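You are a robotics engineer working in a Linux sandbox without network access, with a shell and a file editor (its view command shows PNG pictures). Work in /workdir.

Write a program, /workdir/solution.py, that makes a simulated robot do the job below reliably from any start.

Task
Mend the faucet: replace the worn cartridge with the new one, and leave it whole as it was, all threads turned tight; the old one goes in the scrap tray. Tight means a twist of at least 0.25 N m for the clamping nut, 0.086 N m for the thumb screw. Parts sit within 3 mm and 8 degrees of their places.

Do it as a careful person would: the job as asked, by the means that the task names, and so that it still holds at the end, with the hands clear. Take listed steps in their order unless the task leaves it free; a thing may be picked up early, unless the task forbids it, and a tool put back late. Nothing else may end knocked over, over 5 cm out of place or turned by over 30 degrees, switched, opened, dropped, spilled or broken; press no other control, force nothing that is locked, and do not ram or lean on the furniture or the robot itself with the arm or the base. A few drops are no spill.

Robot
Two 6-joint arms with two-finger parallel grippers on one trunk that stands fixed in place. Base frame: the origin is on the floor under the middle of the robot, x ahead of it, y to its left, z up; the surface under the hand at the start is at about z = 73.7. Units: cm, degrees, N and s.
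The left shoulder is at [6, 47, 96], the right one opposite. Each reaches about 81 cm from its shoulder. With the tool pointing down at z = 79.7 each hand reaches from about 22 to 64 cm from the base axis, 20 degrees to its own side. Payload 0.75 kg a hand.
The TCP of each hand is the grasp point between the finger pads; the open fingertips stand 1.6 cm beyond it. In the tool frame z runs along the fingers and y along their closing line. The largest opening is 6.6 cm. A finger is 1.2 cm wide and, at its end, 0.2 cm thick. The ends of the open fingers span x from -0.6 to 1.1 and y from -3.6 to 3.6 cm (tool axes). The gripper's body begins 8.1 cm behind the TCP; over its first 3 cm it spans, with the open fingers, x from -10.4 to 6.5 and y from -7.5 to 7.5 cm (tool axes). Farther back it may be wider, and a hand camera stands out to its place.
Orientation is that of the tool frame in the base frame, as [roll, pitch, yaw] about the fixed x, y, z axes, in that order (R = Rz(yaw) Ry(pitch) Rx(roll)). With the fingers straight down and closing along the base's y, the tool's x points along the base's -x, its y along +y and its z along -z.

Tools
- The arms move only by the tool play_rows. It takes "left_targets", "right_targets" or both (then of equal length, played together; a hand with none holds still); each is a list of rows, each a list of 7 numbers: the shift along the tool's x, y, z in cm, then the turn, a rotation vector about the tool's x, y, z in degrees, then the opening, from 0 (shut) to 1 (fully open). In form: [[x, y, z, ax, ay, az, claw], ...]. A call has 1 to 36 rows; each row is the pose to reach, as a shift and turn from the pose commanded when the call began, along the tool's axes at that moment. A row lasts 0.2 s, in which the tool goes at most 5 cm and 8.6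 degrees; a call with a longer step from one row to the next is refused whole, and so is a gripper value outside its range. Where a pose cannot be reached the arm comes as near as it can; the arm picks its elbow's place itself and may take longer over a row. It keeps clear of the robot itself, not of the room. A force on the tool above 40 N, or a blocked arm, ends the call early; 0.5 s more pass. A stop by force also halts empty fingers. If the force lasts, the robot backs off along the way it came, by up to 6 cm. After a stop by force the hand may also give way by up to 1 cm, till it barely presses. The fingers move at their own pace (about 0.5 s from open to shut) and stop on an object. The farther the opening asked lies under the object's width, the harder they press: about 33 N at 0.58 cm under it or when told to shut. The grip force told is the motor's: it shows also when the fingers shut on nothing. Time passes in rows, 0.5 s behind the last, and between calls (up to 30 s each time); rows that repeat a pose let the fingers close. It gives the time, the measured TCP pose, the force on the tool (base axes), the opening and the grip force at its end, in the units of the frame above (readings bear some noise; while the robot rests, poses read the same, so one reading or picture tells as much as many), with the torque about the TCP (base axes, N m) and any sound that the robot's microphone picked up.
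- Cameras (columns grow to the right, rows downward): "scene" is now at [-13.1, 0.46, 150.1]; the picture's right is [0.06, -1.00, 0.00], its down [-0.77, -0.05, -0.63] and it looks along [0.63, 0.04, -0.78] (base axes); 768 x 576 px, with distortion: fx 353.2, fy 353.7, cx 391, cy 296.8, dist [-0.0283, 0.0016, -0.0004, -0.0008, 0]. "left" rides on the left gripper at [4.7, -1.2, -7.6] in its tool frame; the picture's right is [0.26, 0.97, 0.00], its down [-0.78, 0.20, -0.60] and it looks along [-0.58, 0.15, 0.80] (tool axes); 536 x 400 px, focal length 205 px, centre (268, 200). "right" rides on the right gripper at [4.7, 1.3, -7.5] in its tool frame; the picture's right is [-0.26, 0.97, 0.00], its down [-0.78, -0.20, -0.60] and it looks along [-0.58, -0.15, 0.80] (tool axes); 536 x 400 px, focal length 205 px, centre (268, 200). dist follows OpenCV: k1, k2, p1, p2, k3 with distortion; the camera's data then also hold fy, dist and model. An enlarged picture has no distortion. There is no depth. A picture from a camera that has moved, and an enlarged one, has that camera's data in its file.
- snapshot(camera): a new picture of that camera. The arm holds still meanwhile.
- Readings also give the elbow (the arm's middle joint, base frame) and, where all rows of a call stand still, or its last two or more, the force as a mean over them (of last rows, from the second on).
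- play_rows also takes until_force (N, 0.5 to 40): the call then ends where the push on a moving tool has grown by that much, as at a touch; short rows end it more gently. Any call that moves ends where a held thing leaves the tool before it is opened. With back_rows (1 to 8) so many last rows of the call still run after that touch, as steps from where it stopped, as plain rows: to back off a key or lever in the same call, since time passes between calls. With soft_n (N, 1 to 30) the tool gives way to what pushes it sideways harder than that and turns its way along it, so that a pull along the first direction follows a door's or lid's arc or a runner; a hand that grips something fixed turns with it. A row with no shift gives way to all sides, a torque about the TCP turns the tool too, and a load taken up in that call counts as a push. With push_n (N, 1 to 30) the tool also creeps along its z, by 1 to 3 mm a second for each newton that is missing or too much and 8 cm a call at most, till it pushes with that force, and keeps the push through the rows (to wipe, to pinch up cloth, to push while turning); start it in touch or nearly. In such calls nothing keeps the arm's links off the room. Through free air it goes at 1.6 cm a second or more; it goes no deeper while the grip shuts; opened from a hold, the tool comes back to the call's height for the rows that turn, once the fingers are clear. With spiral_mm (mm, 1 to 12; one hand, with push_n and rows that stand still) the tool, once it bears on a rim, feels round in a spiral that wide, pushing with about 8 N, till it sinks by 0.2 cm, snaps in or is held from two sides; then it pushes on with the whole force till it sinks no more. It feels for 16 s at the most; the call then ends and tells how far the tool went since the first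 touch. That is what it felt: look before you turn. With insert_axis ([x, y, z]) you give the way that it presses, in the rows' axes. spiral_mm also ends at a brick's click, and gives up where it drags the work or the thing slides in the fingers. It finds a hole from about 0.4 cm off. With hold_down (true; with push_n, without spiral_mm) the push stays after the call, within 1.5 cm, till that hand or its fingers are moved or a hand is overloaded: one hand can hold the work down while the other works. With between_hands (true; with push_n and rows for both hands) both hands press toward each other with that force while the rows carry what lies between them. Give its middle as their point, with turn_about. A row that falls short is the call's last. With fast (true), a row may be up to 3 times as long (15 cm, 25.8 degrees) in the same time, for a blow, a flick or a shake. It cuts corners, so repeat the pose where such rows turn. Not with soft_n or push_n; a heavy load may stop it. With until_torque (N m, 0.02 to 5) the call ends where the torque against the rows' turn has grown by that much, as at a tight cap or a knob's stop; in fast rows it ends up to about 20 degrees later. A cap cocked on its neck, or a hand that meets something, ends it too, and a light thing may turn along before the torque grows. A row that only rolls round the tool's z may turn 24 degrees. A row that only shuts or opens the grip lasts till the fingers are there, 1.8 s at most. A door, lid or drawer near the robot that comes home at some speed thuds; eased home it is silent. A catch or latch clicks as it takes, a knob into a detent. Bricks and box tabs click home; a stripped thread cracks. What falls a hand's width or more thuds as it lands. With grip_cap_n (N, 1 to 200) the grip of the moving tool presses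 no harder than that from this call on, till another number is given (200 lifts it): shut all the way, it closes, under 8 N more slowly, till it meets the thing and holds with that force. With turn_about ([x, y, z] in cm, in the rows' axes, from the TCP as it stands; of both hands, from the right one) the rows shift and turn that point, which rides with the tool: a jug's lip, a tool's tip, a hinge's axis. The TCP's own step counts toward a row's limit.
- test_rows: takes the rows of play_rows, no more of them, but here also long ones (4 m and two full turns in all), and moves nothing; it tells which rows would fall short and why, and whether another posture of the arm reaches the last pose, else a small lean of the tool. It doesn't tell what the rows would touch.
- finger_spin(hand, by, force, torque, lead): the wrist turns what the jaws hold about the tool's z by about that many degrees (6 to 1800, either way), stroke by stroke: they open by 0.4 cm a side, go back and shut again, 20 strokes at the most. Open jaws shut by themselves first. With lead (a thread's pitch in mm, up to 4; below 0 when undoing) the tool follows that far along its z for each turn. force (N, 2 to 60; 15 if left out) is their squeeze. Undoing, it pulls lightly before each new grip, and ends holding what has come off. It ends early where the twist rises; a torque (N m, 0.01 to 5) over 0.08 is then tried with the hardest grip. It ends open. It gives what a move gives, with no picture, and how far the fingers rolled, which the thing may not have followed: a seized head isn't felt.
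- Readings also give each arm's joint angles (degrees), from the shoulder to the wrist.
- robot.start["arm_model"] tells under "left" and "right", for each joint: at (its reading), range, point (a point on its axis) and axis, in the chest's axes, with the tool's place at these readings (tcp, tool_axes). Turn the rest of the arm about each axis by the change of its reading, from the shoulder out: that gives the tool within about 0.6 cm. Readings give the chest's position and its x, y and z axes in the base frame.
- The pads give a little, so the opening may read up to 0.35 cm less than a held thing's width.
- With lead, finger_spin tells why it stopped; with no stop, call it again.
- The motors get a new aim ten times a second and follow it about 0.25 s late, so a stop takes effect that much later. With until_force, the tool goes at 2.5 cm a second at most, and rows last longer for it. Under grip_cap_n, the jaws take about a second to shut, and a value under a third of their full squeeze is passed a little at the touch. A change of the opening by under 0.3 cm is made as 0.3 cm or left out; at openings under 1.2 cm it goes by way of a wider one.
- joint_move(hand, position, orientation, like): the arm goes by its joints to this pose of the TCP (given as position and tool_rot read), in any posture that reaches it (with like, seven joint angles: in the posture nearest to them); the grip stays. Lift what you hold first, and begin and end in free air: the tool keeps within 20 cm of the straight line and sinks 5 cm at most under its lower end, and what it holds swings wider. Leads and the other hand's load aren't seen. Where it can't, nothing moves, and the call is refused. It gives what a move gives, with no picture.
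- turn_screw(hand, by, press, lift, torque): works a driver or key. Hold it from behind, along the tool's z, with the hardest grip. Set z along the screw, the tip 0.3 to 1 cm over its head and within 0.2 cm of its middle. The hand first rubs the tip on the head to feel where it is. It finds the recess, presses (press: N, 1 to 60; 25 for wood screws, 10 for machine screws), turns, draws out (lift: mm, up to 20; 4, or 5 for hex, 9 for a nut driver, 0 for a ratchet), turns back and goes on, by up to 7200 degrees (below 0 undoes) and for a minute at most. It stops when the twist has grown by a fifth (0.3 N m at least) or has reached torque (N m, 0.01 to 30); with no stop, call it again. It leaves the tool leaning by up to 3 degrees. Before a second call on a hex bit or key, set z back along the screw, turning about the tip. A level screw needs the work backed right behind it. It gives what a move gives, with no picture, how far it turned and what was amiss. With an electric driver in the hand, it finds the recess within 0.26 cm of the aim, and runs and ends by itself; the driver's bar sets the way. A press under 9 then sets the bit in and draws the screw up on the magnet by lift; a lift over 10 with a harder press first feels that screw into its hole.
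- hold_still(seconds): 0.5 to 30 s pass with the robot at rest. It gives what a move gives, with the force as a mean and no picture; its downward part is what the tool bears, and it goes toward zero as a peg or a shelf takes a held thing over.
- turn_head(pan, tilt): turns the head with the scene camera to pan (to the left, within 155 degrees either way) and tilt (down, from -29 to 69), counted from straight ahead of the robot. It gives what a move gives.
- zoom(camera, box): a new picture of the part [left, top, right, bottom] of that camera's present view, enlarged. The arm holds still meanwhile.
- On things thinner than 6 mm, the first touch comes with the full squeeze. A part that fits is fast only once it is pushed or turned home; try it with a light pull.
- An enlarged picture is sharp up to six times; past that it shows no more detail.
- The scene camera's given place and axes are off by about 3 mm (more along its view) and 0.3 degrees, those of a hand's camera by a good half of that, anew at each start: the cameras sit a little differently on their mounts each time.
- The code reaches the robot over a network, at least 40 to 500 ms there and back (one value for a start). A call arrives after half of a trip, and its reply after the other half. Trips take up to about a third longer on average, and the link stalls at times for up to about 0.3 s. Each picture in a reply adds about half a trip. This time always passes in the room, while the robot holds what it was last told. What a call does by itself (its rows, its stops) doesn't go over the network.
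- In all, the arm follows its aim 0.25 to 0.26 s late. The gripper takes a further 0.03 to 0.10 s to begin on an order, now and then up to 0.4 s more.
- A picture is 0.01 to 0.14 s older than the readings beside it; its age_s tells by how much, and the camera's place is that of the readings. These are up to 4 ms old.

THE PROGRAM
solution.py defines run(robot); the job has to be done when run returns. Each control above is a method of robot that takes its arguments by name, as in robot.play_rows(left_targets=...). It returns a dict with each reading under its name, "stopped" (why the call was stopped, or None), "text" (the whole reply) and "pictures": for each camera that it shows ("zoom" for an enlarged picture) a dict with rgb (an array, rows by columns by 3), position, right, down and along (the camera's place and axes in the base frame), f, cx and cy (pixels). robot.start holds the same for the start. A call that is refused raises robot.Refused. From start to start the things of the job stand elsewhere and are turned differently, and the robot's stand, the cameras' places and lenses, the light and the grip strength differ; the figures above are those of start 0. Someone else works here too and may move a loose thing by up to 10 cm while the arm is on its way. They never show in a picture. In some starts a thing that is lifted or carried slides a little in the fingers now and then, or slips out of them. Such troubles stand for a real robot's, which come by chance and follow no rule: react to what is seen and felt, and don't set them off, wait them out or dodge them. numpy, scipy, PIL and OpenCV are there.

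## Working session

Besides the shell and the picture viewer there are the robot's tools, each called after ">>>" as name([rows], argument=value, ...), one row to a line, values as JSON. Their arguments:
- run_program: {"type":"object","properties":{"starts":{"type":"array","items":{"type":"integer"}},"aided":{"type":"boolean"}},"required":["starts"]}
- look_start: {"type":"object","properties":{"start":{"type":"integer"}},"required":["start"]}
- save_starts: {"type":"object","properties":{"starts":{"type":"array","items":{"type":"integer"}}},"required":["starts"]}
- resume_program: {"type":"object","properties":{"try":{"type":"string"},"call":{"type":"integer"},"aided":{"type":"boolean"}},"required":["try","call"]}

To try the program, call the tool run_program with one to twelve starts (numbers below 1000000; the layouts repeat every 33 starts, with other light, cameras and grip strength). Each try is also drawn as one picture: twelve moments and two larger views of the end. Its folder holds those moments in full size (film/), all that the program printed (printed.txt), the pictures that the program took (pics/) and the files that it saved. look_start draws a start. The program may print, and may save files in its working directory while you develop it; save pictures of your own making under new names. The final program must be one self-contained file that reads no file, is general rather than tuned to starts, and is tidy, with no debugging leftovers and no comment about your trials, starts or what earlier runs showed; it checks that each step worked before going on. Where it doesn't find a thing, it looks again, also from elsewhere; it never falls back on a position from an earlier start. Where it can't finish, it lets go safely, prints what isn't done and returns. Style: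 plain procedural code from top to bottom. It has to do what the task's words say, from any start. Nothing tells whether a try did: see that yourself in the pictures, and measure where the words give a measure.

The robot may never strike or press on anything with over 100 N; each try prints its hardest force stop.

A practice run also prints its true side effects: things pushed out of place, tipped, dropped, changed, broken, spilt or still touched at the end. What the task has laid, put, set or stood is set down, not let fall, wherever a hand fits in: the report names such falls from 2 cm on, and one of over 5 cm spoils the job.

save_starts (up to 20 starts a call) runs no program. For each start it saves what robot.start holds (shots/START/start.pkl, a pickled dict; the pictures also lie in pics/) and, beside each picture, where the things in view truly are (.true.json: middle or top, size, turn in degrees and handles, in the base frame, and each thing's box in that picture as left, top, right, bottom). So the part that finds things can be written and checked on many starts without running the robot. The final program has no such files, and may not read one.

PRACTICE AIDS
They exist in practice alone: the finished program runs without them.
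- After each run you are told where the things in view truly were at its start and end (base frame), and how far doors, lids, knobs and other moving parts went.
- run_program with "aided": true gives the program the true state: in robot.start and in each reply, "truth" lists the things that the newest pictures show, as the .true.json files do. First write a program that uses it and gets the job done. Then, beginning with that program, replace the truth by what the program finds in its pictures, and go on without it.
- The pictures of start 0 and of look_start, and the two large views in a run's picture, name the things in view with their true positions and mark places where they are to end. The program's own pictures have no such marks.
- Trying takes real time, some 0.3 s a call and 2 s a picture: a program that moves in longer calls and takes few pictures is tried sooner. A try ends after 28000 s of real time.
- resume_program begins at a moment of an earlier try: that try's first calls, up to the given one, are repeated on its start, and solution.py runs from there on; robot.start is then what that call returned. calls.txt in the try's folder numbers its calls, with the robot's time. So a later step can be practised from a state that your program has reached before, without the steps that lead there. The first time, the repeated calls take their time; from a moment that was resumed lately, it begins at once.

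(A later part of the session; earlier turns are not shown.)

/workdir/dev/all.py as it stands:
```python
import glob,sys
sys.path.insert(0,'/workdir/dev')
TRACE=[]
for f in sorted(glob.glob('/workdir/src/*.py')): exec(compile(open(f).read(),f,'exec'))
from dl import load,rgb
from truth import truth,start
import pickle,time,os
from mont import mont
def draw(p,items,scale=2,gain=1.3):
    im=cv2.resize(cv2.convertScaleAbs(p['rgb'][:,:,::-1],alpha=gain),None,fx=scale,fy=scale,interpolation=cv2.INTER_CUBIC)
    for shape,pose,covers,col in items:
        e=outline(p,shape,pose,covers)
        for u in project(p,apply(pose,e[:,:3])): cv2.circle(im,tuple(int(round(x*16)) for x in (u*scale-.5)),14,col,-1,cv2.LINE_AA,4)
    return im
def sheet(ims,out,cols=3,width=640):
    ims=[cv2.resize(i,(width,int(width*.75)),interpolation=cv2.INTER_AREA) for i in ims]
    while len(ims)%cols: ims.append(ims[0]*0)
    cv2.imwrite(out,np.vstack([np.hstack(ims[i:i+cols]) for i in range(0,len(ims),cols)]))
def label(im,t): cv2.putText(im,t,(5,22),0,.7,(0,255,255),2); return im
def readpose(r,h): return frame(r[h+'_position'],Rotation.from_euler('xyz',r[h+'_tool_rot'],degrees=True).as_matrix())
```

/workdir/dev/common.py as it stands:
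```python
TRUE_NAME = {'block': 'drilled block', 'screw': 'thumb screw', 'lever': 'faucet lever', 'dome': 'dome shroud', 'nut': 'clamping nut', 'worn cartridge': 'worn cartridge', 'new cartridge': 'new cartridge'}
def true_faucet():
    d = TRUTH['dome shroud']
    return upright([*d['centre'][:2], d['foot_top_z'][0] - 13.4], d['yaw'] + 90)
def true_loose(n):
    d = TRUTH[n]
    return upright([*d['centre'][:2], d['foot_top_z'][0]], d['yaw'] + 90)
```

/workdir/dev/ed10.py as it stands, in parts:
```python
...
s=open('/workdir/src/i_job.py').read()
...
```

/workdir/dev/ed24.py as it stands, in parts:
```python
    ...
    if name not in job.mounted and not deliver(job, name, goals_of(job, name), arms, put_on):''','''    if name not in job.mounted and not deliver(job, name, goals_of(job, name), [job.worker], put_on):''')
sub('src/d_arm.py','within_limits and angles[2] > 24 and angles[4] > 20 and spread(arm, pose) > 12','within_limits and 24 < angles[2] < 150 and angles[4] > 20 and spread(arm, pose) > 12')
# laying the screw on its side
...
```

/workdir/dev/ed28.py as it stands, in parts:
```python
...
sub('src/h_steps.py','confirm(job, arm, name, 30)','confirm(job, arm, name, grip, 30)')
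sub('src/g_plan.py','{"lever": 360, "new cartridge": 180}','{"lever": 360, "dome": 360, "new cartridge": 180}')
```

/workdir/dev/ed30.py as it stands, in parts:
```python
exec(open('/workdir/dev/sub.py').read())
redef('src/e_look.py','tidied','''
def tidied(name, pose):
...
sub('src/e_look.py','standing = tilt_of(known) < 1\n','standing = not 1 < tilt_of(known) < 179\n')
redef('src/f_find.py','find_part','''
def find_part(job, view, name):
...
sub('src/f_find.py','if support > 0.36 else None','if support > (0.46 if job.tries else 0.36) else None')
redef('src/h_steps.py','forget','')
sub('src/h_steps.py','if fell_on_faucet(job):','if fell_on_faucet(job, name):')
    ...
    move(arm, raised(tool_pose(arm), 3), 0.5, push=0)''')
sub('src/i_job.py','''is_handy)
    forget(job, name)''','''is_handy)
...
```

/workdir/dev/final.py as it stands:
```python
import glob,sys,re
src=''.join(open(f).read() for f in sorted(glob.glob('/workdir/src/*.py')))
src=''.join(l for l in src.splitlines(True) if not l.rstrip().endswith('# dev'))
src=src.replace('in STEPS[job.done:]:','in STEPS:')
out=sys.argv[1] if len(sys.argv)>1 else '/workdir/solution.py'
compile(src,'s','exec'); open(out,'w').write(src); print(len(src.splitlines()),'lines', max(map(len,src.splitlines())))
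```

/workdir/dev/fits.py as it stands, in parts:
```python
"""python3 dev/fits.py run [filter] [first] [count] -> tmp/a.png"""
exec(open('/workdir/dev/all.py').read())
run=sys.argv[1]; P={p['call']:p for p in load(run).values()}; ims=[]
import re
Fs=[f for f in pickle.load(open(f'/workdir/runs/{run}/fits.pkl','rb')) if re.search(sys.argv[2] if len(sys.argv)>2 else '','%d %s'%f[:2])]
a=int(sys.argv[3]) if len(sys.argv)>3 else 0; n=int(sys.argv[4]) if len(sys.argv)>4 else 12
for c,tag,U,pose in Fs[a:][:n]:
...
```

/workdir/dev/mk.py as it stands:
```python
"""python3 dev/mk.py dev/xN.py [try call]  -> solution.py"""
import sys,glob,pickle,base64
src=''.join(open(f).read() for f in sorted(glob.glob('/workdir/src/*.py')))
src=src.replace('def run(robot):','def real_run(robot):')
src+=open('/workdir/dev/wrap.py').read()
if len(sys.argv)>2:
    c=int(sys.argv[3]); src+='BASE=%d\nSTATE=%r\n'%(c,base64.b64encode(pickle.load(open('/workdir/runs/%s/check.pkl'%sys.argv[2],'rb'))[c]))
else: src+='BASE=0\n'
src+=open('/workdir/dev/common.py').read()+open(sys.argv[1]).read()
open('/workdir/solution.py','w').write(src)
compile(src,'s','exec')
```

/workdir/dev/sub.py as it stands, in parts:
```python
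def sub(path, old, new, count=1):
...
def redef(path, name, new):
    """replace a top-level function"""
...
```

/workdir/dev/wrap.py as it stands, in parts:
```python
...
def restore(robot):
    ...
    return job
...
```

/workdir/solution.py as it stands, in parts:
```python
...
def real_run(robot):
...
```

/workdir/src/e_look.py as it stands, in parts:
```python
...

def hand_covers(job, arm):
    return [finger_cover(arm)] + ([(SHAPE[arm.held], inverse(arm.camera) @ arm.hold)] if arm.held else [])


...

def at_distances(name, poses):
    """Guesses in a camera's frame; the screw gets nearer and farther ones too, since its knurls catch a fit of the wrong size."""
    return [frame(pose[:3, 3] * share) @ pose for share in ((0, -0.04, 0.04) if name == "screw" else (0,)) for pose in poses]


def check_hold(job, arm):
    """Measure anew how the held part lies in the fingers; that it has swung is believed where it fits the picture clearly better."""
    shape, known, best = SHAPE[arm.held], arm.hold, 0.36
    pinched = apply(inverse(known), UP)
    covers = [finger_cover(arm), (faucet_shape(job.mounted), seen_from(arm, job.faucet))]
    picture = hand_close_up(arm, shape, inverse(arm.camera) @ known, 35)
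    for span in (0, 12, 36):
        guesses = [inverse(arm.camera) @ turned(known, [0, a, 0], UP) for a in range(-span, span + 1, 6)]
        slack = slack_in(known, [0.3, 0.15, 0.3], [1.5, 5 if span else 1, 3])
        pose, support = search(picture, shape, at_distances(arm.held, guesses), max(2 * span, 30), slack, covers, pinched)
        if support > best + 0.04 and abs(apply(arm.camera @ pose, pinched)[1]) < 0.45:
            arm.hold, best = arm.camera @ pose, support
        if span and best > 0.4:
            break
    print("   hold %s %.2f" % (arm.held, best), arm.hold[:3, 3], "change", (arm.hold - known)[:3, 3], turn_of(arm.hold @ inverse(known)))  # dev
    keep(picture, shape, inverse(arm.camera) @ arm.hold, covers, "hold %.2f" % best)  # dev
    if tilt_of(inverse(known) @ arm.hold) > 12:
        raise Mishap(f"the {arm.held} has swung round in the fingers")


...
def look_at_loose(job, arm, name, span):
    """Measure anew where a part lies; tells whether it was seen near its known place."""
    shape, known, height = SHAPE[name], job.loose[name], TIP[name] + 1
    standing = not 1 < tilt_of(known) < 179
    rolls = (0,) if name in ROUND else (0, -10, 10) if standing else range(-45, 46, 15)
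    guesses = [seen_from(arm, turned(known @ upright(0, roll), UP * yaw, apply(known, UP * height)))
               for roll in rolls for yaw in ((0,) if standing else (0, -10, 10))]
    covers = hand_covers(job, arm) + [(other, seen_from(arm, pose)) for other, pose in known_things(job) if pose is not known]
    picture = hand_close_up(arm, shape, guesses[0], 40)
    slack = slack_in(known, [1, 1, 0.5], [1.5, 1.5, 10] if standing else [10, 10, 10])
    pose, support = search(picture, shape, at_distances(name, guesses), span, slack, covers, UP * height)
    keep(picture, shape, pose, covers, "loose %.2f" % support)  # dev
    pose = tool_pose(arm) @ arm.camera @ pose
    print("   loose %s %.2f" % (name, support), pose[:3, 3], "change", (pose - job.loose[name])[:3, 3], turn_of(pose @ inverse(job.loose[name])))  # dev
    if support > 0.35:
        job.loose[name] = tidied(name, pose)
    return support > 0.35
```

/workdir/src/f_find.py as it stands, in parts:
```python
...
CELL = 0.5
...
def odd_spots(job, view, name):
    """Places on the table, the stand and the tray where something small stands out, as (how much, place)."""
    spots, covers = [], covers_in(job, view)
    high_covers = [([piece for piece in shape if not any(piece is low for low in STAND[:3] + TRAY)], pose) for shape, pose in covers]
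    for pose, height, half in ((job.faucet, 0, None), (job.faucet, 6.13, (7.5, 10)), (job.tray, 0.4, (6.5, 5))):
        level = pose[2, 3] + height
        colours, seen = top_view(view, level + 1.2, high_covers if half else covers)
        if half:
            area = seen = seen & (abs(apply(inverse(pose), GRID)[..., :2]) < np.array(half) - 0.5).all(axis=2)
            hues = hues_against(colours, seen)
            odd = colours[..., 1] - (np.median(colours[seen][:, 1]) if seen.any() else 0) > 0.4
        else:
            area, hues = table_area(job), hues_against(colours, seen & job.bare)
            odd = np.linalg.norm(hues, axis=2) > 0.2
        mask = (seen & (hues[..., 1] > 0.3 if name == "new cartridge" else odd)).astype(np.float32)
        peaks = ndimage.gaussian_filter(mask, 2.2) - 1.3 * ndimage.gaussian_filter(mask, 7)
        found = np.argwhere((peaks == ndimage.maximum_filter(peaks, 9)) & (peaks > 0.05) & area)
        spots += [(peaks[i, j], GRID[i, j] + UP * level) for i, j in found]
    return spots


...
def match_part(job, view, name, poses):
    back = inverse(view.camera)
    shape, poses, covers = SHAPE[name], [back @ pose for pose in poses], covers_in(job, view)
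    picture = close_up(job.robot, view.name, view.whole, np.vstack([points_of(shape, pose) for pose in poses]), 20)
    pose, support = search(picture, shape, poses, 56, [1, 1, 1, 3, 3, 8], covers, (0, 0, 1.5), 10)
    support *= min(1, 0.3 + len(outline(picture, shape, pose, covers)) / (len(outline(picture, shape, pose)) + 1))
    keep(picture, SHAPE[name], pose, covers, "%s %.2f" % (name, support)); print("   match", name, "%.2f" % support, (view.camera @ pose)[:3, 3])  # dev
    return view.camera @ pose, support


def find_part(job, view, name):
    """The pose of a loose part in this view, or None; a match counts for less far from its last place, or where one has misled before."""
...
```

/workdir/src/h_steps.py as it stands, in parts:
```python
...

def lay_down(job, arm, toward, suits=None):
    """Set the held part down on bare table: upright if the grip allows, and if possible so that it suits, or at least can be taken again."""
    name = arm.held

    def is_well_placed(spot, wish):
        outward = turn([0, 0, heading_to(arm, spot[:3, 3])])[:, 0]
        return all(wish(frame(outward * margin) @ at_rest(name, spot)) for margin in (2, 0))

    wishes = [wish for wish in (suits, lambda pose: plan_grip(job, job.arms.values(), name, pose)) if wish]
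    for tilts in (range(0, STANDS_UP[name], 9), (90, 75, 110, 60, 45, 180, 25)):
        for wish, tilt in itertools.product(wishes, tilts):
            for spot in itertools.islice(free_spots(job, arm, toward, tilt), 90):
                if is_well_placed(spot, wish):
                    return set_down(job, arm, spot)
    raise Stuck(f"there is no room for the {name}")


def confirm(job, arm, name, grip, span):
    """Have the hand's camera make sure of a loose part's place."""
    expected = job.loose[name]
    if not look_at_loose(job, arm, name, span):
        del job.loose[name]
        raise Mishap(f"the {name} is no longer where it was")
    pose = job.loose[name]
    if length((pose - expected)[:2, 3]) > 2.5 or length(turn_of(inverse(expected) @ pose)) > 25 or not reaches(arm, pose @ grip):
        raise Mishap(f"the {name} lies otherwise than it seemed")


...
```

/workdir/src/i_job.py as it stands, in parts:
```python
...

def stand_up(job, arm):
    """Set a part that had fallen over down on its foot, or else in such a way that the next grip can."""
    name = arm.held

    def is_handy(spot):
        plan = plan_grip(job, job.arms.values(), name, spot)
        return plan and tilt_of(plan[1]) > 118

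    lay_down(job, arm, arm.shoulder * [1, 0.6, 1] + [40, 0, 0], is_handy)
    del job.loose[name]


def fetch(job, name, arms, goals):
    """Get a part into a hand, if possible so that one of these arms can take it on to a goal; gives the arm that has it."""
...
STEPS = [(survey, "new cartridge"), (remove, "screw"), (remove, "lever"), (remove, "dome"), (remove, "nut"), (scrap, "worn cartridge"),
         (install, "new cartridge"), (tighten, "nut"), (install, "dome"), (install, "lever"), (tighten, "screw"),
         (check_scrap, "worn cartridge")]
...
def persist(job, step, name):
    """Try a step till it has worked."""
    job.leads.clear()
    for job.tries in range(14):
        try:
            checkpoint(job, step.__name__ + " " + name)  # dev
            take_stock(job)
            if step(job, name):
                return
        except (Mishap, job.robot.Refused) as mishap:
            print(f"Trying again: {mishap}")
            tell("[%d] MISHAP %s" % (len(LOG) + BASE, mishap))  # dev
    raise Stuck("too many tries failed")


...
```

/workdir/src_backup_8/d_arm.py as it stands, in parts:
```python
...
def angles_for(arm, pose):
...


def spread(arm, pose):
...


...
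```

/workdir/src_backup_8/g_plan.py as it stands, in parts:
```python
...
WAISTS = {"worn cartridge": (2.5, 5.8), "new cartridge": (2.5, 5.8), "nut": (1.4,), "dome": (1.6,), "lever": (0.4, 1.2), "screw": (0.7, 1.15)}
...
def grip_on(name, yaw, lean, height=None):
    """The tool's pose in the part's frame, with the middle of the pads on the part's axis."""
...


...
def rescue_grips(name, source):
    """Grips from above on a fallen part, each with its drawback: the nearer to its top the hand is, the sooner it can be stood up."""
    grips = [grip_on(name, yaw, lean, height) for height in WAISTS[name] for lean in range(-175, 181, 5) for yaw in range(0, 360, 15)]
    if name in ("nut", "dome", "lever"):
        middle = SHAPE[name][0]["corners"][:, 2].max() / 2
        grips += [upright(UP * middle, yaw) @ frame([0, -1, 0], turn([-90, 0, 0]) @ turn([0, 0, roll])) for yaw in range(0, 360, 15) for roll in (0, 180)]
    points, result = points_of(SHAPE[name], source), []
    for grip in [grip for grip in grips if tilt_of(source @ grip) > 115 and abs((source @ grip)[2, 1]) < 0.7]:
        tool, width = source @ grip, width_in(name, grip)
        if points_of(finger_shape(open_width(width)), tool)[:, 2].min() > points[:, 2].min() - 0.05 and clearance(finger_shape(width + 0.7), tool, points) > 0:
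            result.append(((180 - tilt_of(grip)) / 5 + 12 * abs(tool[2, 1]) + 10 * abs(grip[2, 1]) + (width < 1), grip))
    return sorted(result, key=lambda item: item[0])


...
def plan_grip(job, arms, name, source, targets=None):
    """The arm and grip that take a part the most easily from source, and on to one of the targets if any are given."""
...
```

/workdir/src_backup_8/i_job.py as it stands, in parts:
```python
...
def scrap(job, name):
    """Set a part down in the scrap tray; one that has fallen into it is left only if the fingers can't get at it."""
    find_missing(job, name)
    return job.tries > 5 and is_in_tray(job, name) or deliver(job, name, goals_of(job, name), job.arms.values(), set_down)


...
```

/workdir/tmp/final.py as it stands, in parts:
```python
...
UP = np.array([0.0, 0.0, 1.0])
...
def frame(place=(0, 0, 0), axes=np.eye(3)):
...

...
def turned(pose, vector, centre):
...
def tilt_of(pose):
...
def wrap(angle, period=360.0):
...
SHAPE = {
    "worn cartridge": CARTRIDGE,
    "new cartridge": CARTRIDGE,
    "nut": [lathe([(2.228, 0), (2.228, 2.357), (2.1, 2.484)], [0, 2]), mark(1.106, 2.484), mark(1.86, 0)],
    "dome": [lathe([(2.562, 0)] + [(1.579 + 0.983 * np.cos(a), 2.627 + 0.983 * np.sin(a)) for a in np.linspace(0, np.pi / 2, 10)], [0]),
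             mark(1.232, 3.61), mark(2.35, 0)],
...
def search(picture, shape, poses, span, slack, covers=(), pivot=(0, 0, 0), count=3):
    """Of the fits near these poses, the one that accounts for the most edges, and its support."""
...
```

```bash
cd /workdir && cat > dev/ed31.py <<'EOF'
exec(open('/workdir/dev/sub.py').read())
# screw on its head
sub('src/g_plan.py','''    grips = [grip_on(name, yaw, lean, height) for height in WAISTS[name] for lean''','''    waists = (0.25,) if name == "screw" and tilt_of(source) > 150 else WAISTS[name]
    grips = [grip_on(name, yaw, lean, height) for height in waists for lean''')
# wishes
sub('src/h_steps.py','def lay_down(job, arm, toward, suits=None):','def lay_down(job, arm, toward, *wishes):')
sub('src/h_steps.py','and if possible so that it suits, or at least can be taken again."""','and so that it meets a wish, or at least can be taken again."""')
sub('src/h_steps.py','''    wishes = [wish for wish in (suits, lambda pose: plan_grip(job, job.arms.values(), name, pose)) if wish]
''','''    wishes = [*wishes, lambda pose: plan_grip(job, job.arms.values(), name, pose)]
''')
redef('src/i_job.py','stand_up','''
def stand_up(job, arm):
    """Set a part that had fallen over down on its foot, or else in such a way that the next grip can."""
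    name = arm.held

    def next_grip_tilt(spot):
        plan = plan_grip(job, job.arms.values(), name, spot)
        return tilt_of(plan[1]) if plan else 0

    ahead = arm.shoulder * [1, 0.6, 1] + [40, 0, 0]
    lay_down(job, arm, ahead, lambda spot: next_grip_tilt(spot) > 133, lambda spot: next_grip_tilt(spot) > 118)
    del job.loose[name]
''')
redef('src/d_arm.py','reaches','''
def reaches(arm, pose, spare=4):
    angles = angles_for(arm, pose)
    within_limits = (angles > arm.limits[0] + spare).all() and (angles < arm.limits[1] - spare).all()
    return within_limits and 20 + spare < angles[2] < 154 - spare and angles[4] > 16 + spare and spread(arm, pose) > 12
''')
sub('src/h_steps.py','or not reaches(arm, pose @ grip):','or not reaches(arm, pose @ grip, 1):')
sub('src/f_find.py','''        mask = (seen & (hues[..., 1] > 0.3 if name == "new cartridge" else odd)).astype(np.float32)
''','''        patches = ndimage.label(seen & (hues[..., 1] > 0.3 if name == "new cartridge" else odd))[0]
        mask = (np.bincount(patches.ravel())[patches] * CELL ** 2 < 150).astype(np.float32)
''')
sub('src/f_find.py','''covers, (0, 0, 1.5), 10)
''','''covers, (0, 0, 1.5), 10)
    if 0.35 < support < 0.6:
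        tips = [pose @ turned(np.eye(4), [x, y, 0], UP * 1.5) for x in (-12, 0, 12) for y in (-12, 0, 12)]
        propped, its_support = search(picture, shape, tips, 16, [1, 1, 1, 8, 8, 8], covers, (0, 0, 1.5), 5)
        if its_support - 0.08 > support:
            pose, support = propped, its_support - 0.08
''')
sub('src/i_job.py','range(14)','range(18)')
sub('src/e_look.py','def hand_covers(job, arm)','def hand_covers(arm)')
for f in ('e_look','f_find'): sub('src/%s.py'%f,'hand_covers(job, ','hand_covers(',99)
sub('dev/wrap.py','''    return job
def run''','''    if not hasattr(job, 'leads'): job.leads = []; job.last_seen = dict.fromkeys(SHAPE, job.last_seen)
    return job
def run''')
EOF
python3 dev/ed31.py && cat > dev/x24.py <<'EOF'
def main(robot):
    job = restore(robot)
    STEPS[job.done + 1:] = []
    real_run(robot)
EOF
python3 dev/mk.py dev/x24.py 055_start16 144
```

```text
(no output)
```

>>> resume_program(try="055_start16", call=144, aided=true)

```text
start 16: the program ran to its end; ended at 244 s after 0 calls; force stops 0; side effects: none; picture: runs/056_start16/film.png
truly, at the start (base frame, cm): new cartridge middle [31.7, 16.3, 76.9], turned 18.0 degrees; faucet lever middle [42.5, 16.4, 92.4], turned -101.0 degrees; dome shroud middle [45.8, 15.7, 88.8], turned -101.0 degrees; thumb screw middle [45.8, 15.7, 93.3], turned -101.0 degrees; scrap top [46.5, -4.7, 74.0], turned -77.0 degrees; drilled block middle [34.9, 38.3, 74.7], turned -101.0 degrees; scrap tray middle [46.5, -4.7, 75.0], turned -77.0 degrees
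truly, at the end (base frame, cm): new cartridge middle [31.7, 16.3, 76.9], turned 18.0 degrees; faucet lever middle [55.5, 35.9, 74.6], turned -83.0 degrees; clamping nut middle [45.8, 15.7, 88.6], turned -101.0 degrees; dome shroud middle [50.2, 35.5, 76.0], turned 46.0 degrees; thumb screw middle [47.2, 42.2, 74.5], turned -74.0 degrees; worn cartridge middle [45.8, 15.7, 89.5], turned -101.0 degrees; scrap top [46.5, -4.7, 74.0], turned -77.0 degrees; drilled block middle [34.9, 38.3, 74.7], turned -101.0 degrees; scrap tray middle [46.5, -4.7, 75.0], turned -77.0 degrees; leaflet middle [69.1, -4.3, 86.9], turned -106.0 degrees; dehumidifier switch middle [41.2, -45.6, 72.8], turned to -0.0 degrees (shut 0.0, open 50.0); humidity dial middle [37.3, -68.2, 72.6], turned to 0.0 degrees (shut 0.0, open 180.0)
truly, parts that move: dehumidifier switch turns from 0 (shut) to 50 (open) degrees: -0 at the start, -0 to -0 on the way, -0 at the end; humidity dial turns from 0 (shut) to 180 (open) degrees: 0 at the start, 0 to 0 on the way, 0 at the end
Traceback (most recent call last):
  File "solution.py", line 1755, in run
    try: main(Logged(robot))
         ~~~~^^^^^^^^^^^^^^^
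  File "solution.py", line 1773, in main
    real_run(robot)
    ~~~~~~~~^^^^^^^
  File "solution.py", line 1688, in real_run
    job = new_job(robot)
  File "solution.py", line 1681, in new_job
    return SimpleNamespace(robot=robot, arms={side: make_arm(robot, side) for side in ("left", "right")}, worker=None, helper=None,
                                                    ~~~~~~~~^^^^^^^^^^^^^
  File "solution.py", line 387, in make_arm
    snapped=False, sought=None, view=robot.start["pictures"][side], lag=USUAL_LAG.copy())
                                     ~~~~~~~~~~~~~~~~~~~~~~~^^^^^^
KeyError: 'left'

calls 0 pictures 0 real 0 s
```

```bash
cd /workdir && cat > dev/x24.py <<'EOF'
def main(robot):
    global new_job
    new_job = restore
    job = restore(robot)
    STEPS[job.done + 1:] = []
    real_run(robot)
EOF
python3 dev/mk.py dev/x24.py 055_start16 144
```

```text
(no output)
```

>>> resume_program(try="055_start16", call=144, aided=true)

```text
start 16: the program ran to its end; ended at 662 s after 410 calls; force stops 0; side effects: none; picture: runs/057_start16/film.png
truly, at the start (base frame, cm): new cartridge middle [31.7, 16.3, 76.9], turned 18.0 degrees; faucet lever middle [42.5, 16.4, 92.4], turned -101.0 degrees; dome shroud middle [45.8, 15.7, 88.8], turned -101.0 degrees; thumb screw middle [45.8, 15.7, 93.3], turned -101.0 degrees; scrap top [46.5, -4.7, 74.0], turned -77.0 degrees; drilled block middle [34.9, 38.3, 74.7], turned -101.0 degrees; scrap tray middle [46.5, -4.7, 75.0], turned -77.0 degrees
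truly, at the end (base frame, cm): new cartridge middle [31.7, 16.3, 76.9], turned 18.0 degrees; faucet lever middle [55.5, 35.9, 74.6], turned -84.0 degrees; clamping nut middle [45.8, 15.7, 88.6], turned -101.0 degrees; dome shroud middle [45.4, 48.5, 75.4], turned 128.0 degrees; thumb screw middle [47.2, 42.2, 74.5], turned -74.0 degrees; worn cartridge middle [45.8, 15.7, 89.5], turned -101.0 degrees; scrap top [46.5, -4.7, 74.0], turned -77.0 degrees; drilled block middle [34.9, 38.3, 74.7], turned -101.0 degrees; humidity dial middle [37.3, -68.2, 72.6], turned to 0.0 degrees (shut 0.0, open 180.0)
truly, parts that move: dehumidifier switch turns from 0 (shut) to 50 (open) degrees: -0 at the start, -0 to -0 on the way, -0 at the end; humidity dial turns from 0 (shut) to 180 (open) degrees: 0 at the start, 0 to 0 on the way, 0 at the end
[157] MISHAP the dome is no longer where it was
[171] MISHAP the dome lies otherwise than it seemed
[174] MISHAP the dome lies otherwise than it seemed
[181] MISHAP the dome is no longer where it was
[215] MISHAP the dome is no longer where it was
[250] MISHAP the dome is no longer where it was
[280] MISHAP the dome is no longer where it was
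[312] MISHAP the dome lies out of reach
[341] MISHAP the dome lies out of reach
[372] MISHAP the dome lies out of reach
[410] MISHAP the dome is no longer where it was
[452] MISHAP the dome is no longer where it was
[492] MISHAP the dome lies out of reach
calls 410 pictures 318 real 558 s
```

```bash
cd /workdir && python3 dev/mk.py dev/x24.py 055_start25 273
```

```text
(no output)
```

>>> resume_program(try="055_start25", call=273, aided=true)

```text
start 25: the program ran to its end; ended at 716 s after 98 calls; force stops 0; side effects: none; picture: runs/058_start25/film.png
truly, at the start (base frame, cm): new cartridge middle [22.5, 9.4, 76.8], turned -124.0 degrees; faucet lever middle [36.2, 16.9, 92.3], turned -91.0 degrees; dome shroud middle [39.6, 16.8, 88.7], turned -91.0 degrees; thumb screw middle [39.6, 16.8, 93.3], turned -91.0 degrees; scrap top [37.1, -15.1, 73.9], turned -1.0 degrees; scrap tray middle [37.1, -15.1, 74.9], turned -1.0 degrees; drilled block middle [24.9, 37.1, 74.6], turned -91.0 degrees; leaflet middle [63.4, -4.2, 86.8], turned -90.0 degrees
truly, at the end (base frame, cm): new cartridge middle [39.6, 16.8, 89.4], turned -90.0 degrees; faucet lever middle [55.5, 35.9, 75.1], turned 47.0 degrees; clamping nut middle [48.2, 48.8, 74.8], turned 136.0 degrees; dome shroud middle [36.3, 45.7, 75.3], turned -34.0 degrees; thumb screw middle [42.6, 38.4, 74.4], turned 105.0 degrees; worn cartridge middle [37.5, -15.8, 77.2], turned -61.0 degrees; scrap top [37.0, -15.9, 73.9], turned 0.0 degrees; drilled block middle [24.9, 37.1, 74.6], turned -91.0 degrees; dehumidifier switch middle [46.0, -44.3, 72.8], turned to -0.0 degrees (shut 0.0, open 50.0)
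truly, parts that move: dehumidifier switch turns from 0 (shut) to 50 (open) degrees: -0 at the start, -0 to -0 on the way, -0 at the end
[308] MISHAP the new cartridge had fallen over
[333] MISHAP the new cartridge had fallen over
calls 98 pictures 28 real 178 s
```

```bash
cd /workdir && python3 dev/mk.py dev/x24.py 055_start7 657
```

```text
(no output)
```

>>> resume_program(try="055_start7", call=657, aided=true)

```text
start 7: the program ran to its end; ended at 1330 s after 114 calls; force stops 0; side effects: none; picture: runs/059_start7/film.png
truly, at the start (base frame, cm): new cartridge middle [34.1, 4.7, 76.6], turned 155.0 degrees; faucet lever middle [34.9, 18.9, 92.1], turned -87.0 degrees; dome shroud middle [38.2, 19.1, 88.5], turned -87.0 degrees; thumb screw middle [38.2, 19.1, 93.1], turned -87.0 degrees; scrap top [37.8, -13.0, 73.7], turned 3.0 degrees; scrap tray middle [37.8, -13.0, 74.7], turned 3.0 degrees; drilled block middle [22.3, 38.3, 74.4], turned -87.0 degrees; leaflet middle [64.5, -2.3, 86.6], turned -85.0 degrees
truly, at the end (base frame, cm): faucet lever middle [34.9, 19.0, 92.1], turned -89.0 degrees; dome shroud middle [38.2, 19.1, 88.5], turned -85.0 degrees; thumb screw middle [38.2, 19.1, 93.1], turned -40.0 degrees; worn cartridge middle [38.1, -12.6, 77.0], turned 42.0 degrees; scrap top [37.8, -13.1, 73.7], turned 2.0 degrees; drilled block middle [21.7, 38.3, 74.4], turned -89.0 degrees; dehumidifier switch middle [48.7, -41.5, 72.6], turned to -0.0 degrees (shut 0.0, open 50.0)
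truly, parts that move: dehumidifier switch turns from 0 (shut) to 50 (open) degrees: -0 at the start, -0 to -0 on the way, -0 at the end
calls 114 pictures 17 real 185 s
```

```bash
cd /workdir && grep -v "down 0\|spots\|Trying\|checkpoint\|settle\|match dome 0.[0123]\|match dome 0.4[0-4]" runs/057_start16/dev.txt | cut -c1-130 | (head -32; echo ...; tail -12); python3 dev/fits.py 057_start16 "^[0-9]{1,2} (dome 0.[5-9]|loose)" 0 8
```

```text
   match dome 0.66 [49.58 35.72 77.34]
located dome [49.58 35.72 77.34] tilt 163.52665161413788
     true dome shroud [50.2, 35.5, 76.0] 46.0 163 [73.3, 78.7]
   loose dome 0.41 [49.26 35.76 77.51] change [-0.32  0.05  0.17] [ 2.88 -0.22  0.83]
   loose dome 0.35 [49.09 35.78 77.54] change [-0.16  0.02  0.02] [-0.71  1.34  0.04]
[157] MISHAP the dome is no longer where it was
   match dome 0.66 [49.56 35.71 77.37]
located dome [49.56 35.71 77.37] tilt 163.52615362875892
     true dome shroud [50.2, 35.5, 76.0] 46.0 163 [73.3, 78.7]
   loose dome 0.44 [49.31 35.74 77.57] change [-0.25  0.03  0.21] [ 6.53  3.19 11.76]
[171] MISHAP the dome lies otherwise than it seemed
   loose dome 0.45 [49.09 35.46 77.39] change [-0.22 -0.28 -0.18] [-3.5   6.8  -1.67]
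[174] MISHAP the dome lies otherwise than it seemed
   loose dome 0.41 [49.34 35.49 77.58] change [0.25 0.03 0.19] [-0.1  -1.01 -0.06]
   loose dome 0.26 [49.27 35.56 77.68] change [-0.07  0.07  0.1 ] [0.47 0.62 0.1 ]
[181] MISHAP the dome is no longer where it was
   match dome 0.67 [49.56 35.71 77.36]
   match dome 0.48 [51.76 37.41 75.15]
   match dome 0.67 [49.5  35.18 77.52]
   match dome 0.56 [37.95 22.03 76.13]
   match dome 0.67 [45.86 12.68 82.64]
located dome [45.86 12.68 82.64] tilt 89.79772783064584
     true dome shroud [50.2, 35.5, 76.0] 46.0 163 [73.3, 78.7]
   loose dome 0.30 [45.07 13.44 82.89] change [-0.79  0.75  0.25] [-6.81  2.06 -8.32]
[215] MISHAP the dome is no longer where it was
   match dome 0.68 [49.59 35.73 77.33]
   match dome 0.65 [49.59 35.22 77.42]
   match dome 0.66 [45.84 12.67 82.67]
located dome [45.84 12.67 82.67] tilt 90.18093345947095
     true dome shroud [50.2, 35.5, 76.0] 46.0 163 [73.3, 78.7]
   loose dome 0.30 [45.09 13.46 82.81] change [-0.76  0.79  0.14] [-5.46  2.27 -8.17]
[250] MISHAP the dome is no longer where it was
...
   match dome 0.61 [48.69 36.92 74.67]
located dome [48.69 36.92 74.67] tilt 12.392551524937602
     true dome shroud [49.0, 36.6, 75.8] 34.0 167 [73.4, 78.3]
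   loose dome 0.59 [48.99 36.65 75.06] change [ 0.3  -0.26  0.39] [ -2.4   -2.43 -10.62]
   loose dome 0.56 [48.94 36.67 75.38] change [-0.05  0.02  0.32] [-2.55  0.96 10.35]
[544] grasp dome t 643.3 [48.34 36.67 77.59] z [13.38 -0.89] yaw -64.1 F [-4.83, 1.41, 3.01] T [0.1, 0.12, -0.04] w 5.0 32.9
   hold dome 0.54 [-0.05  0.01  2.18] change [-0.05 -0.07 -0.11] [0.57 0.83 0.27]
     true dome shroud [49.1, 36.4, 79.3] 35.0 167 [76.8, 81.8]
   hold dome 0.51 [-0.04  0.    2.18] change [ 0. -0. -0.] [0.12 0.18 0.  ]
set down dome [45.15 48.56 74.98] over 0.9017723723715534 tilt 0.2962317889928767
     true dome shroud [45.4, 48.5, 75.4] 129.0 180 [73.6, 77.1]
The faucet is mended, and the worn cartridge is in the scrap tray.
15
```

View /workdir/tmp/a.png

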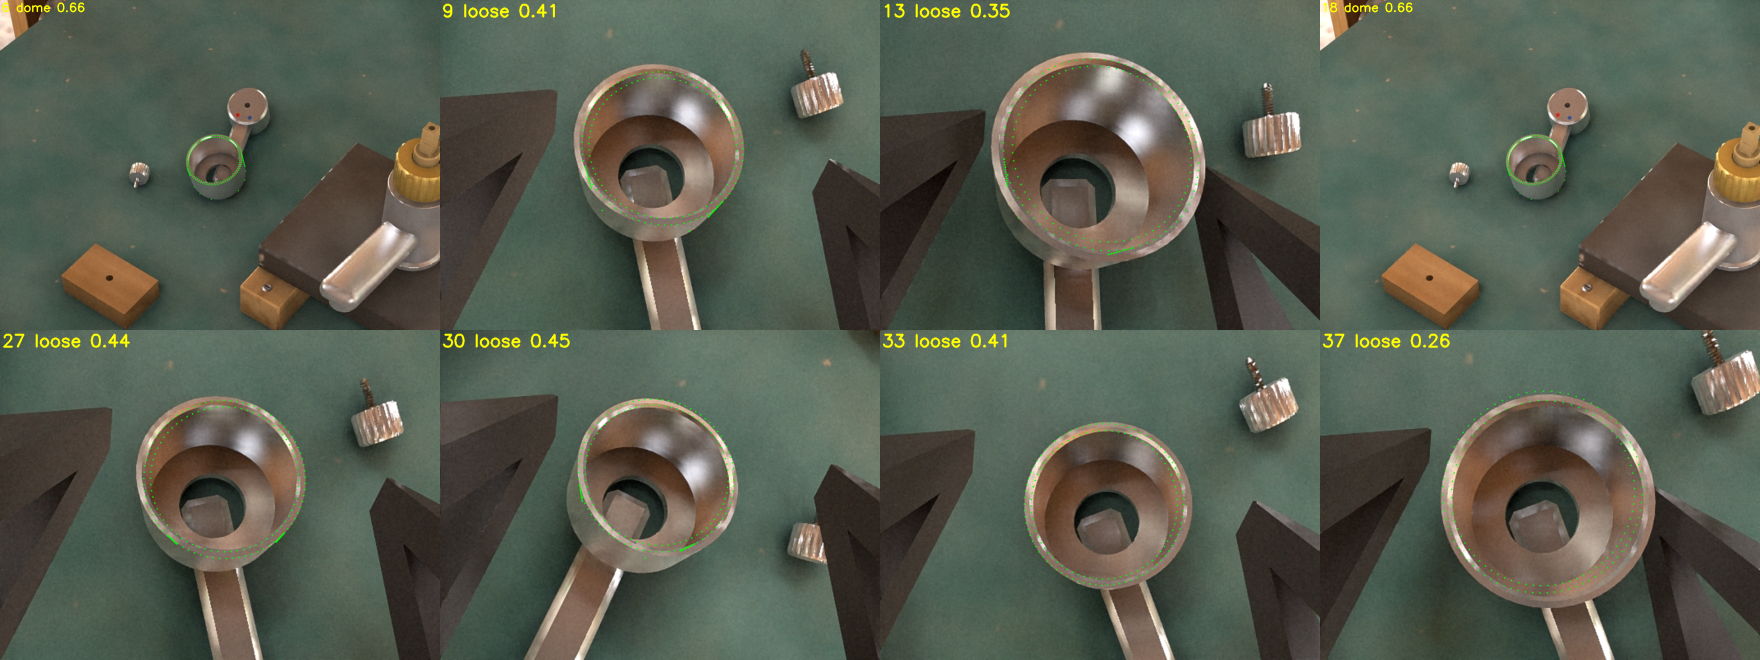

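```bash
cd /workdir && cat > dev/ed32.py <<'EOF'
exec(open('/workdir/dev/sub.py').read())
redef('src/e_look.py','at_distances','''
def at_distances(poses, count):
    """Guesses in a camera's frame, with this many nearer and farther ones, since knurls and double rims catch a fit of the wrong size."""
    return [frame(pose[:3, 3] * 0.04 * k) @ pose for k in sorted(range(-count, count + 1), key=abs) for pose in poses]
''')
sub('src/e_look.py','at_distances(arm.held, guesses)','at_distances(guesses, 1 if arm.held == "screw" else 0)')
sub('src/e_look.py','''    pose, support = search(picture, shape, at_distances(name, guesses), span, slack, covers, UP * height)
''','''    doubt = 2 if job.leads else 1 if name == "screw" else 0
    pose, support = search(picture, shape, at_distances(guesses, doubt), span, slack, covers, UP * height, max(3, 3 * doubt))
''')
EOF
python3 dev/ed32.py && python3 dev/mk.py dev/x24.py 055_start16 144
```

```text
(no output)
```

>>> resume_program(try="055_start16", call=144, aided=true)

```text
start 16: the program ran to its end; ended at 368 s after 76 calls; force stops 0; side effects: none; picture: runs/060_start16/film.png
truly, at the start (base frame, cm): new cartridge middle [31.7, 16.3, 76.9], turned 18.0 degrees; faucet lever middle [42.5, 16.4, 92.4], turned -101.0 degrees; dome shroud middle [45.8, 15.7, 88.8], turned -101.0 degrees; thumb screw middle [45.8, 15.7, 93.3], turned -101.0 degrees; scrap top [46.5, -4.7, 74.0], turned -77.0 degrees; drilled block middle [34.9, 38.3, 74.7], turned -101.0 degrees; scrap tray middle [46.5, -4.7, 75.0], turned -77.0 degrees
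truly, at the end (base frame, cm): new cartridge middle [31.7, 16.3, 76.9], turned 18.0 degrees; faucet lever middle [55.5, 35.9, 74.6], turned -83.0 degrees; clamping nut middle [45.8, 15.7, 88.6], turned -101.0 degrees; dome shroud middle [45.3, 48.5, 75.4], turned -30.0 degrees; thumb screw middle [47.2, 42.2, 74.5], turned -74.0 degrees; worn cartridge middle [45.8, 15.7, 89.5], turned -101.0 degrees; scrap top [46.5, -4.7, 74.0], turned -77.0 degrees; drilled block middle [34.9, 38.3, 74.7], turned -101.0 degrees; dehumidifier switch middle [41.2, -45.6, 72.8], turned to -0.0 degrees (shut 0.0, open 50.0); humidity dial middle [37.3, -68.2, 72.6], turned to 0.0 degrees (shut 0.0, open 180.0)
truly, parts that move: dehumidifier switch turns from 0 (shut) to 50 (open) degrees: -0 at the start, -0 to -0 on the way, -0 at the end; humidity dial turns from 0 (shut) to 180 (open) degrees: 0 at the start, 0 to 0 on the way, 0 at the end
[170] MISHAP the dome had fallen over
[194] MISHAP the dome had fallen over
calls 76 pictures 21 real 96 s
```

```bash
cd /workdir && python3 dev/final.py && cp solution.py tmp/final_v1.py && du -sh runs | cut -f1 && df -h /workdir | tail -1
```

```text
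1664 lines 159
7.3G
/dev/vda        252G  9.3G   72G  12% /
```

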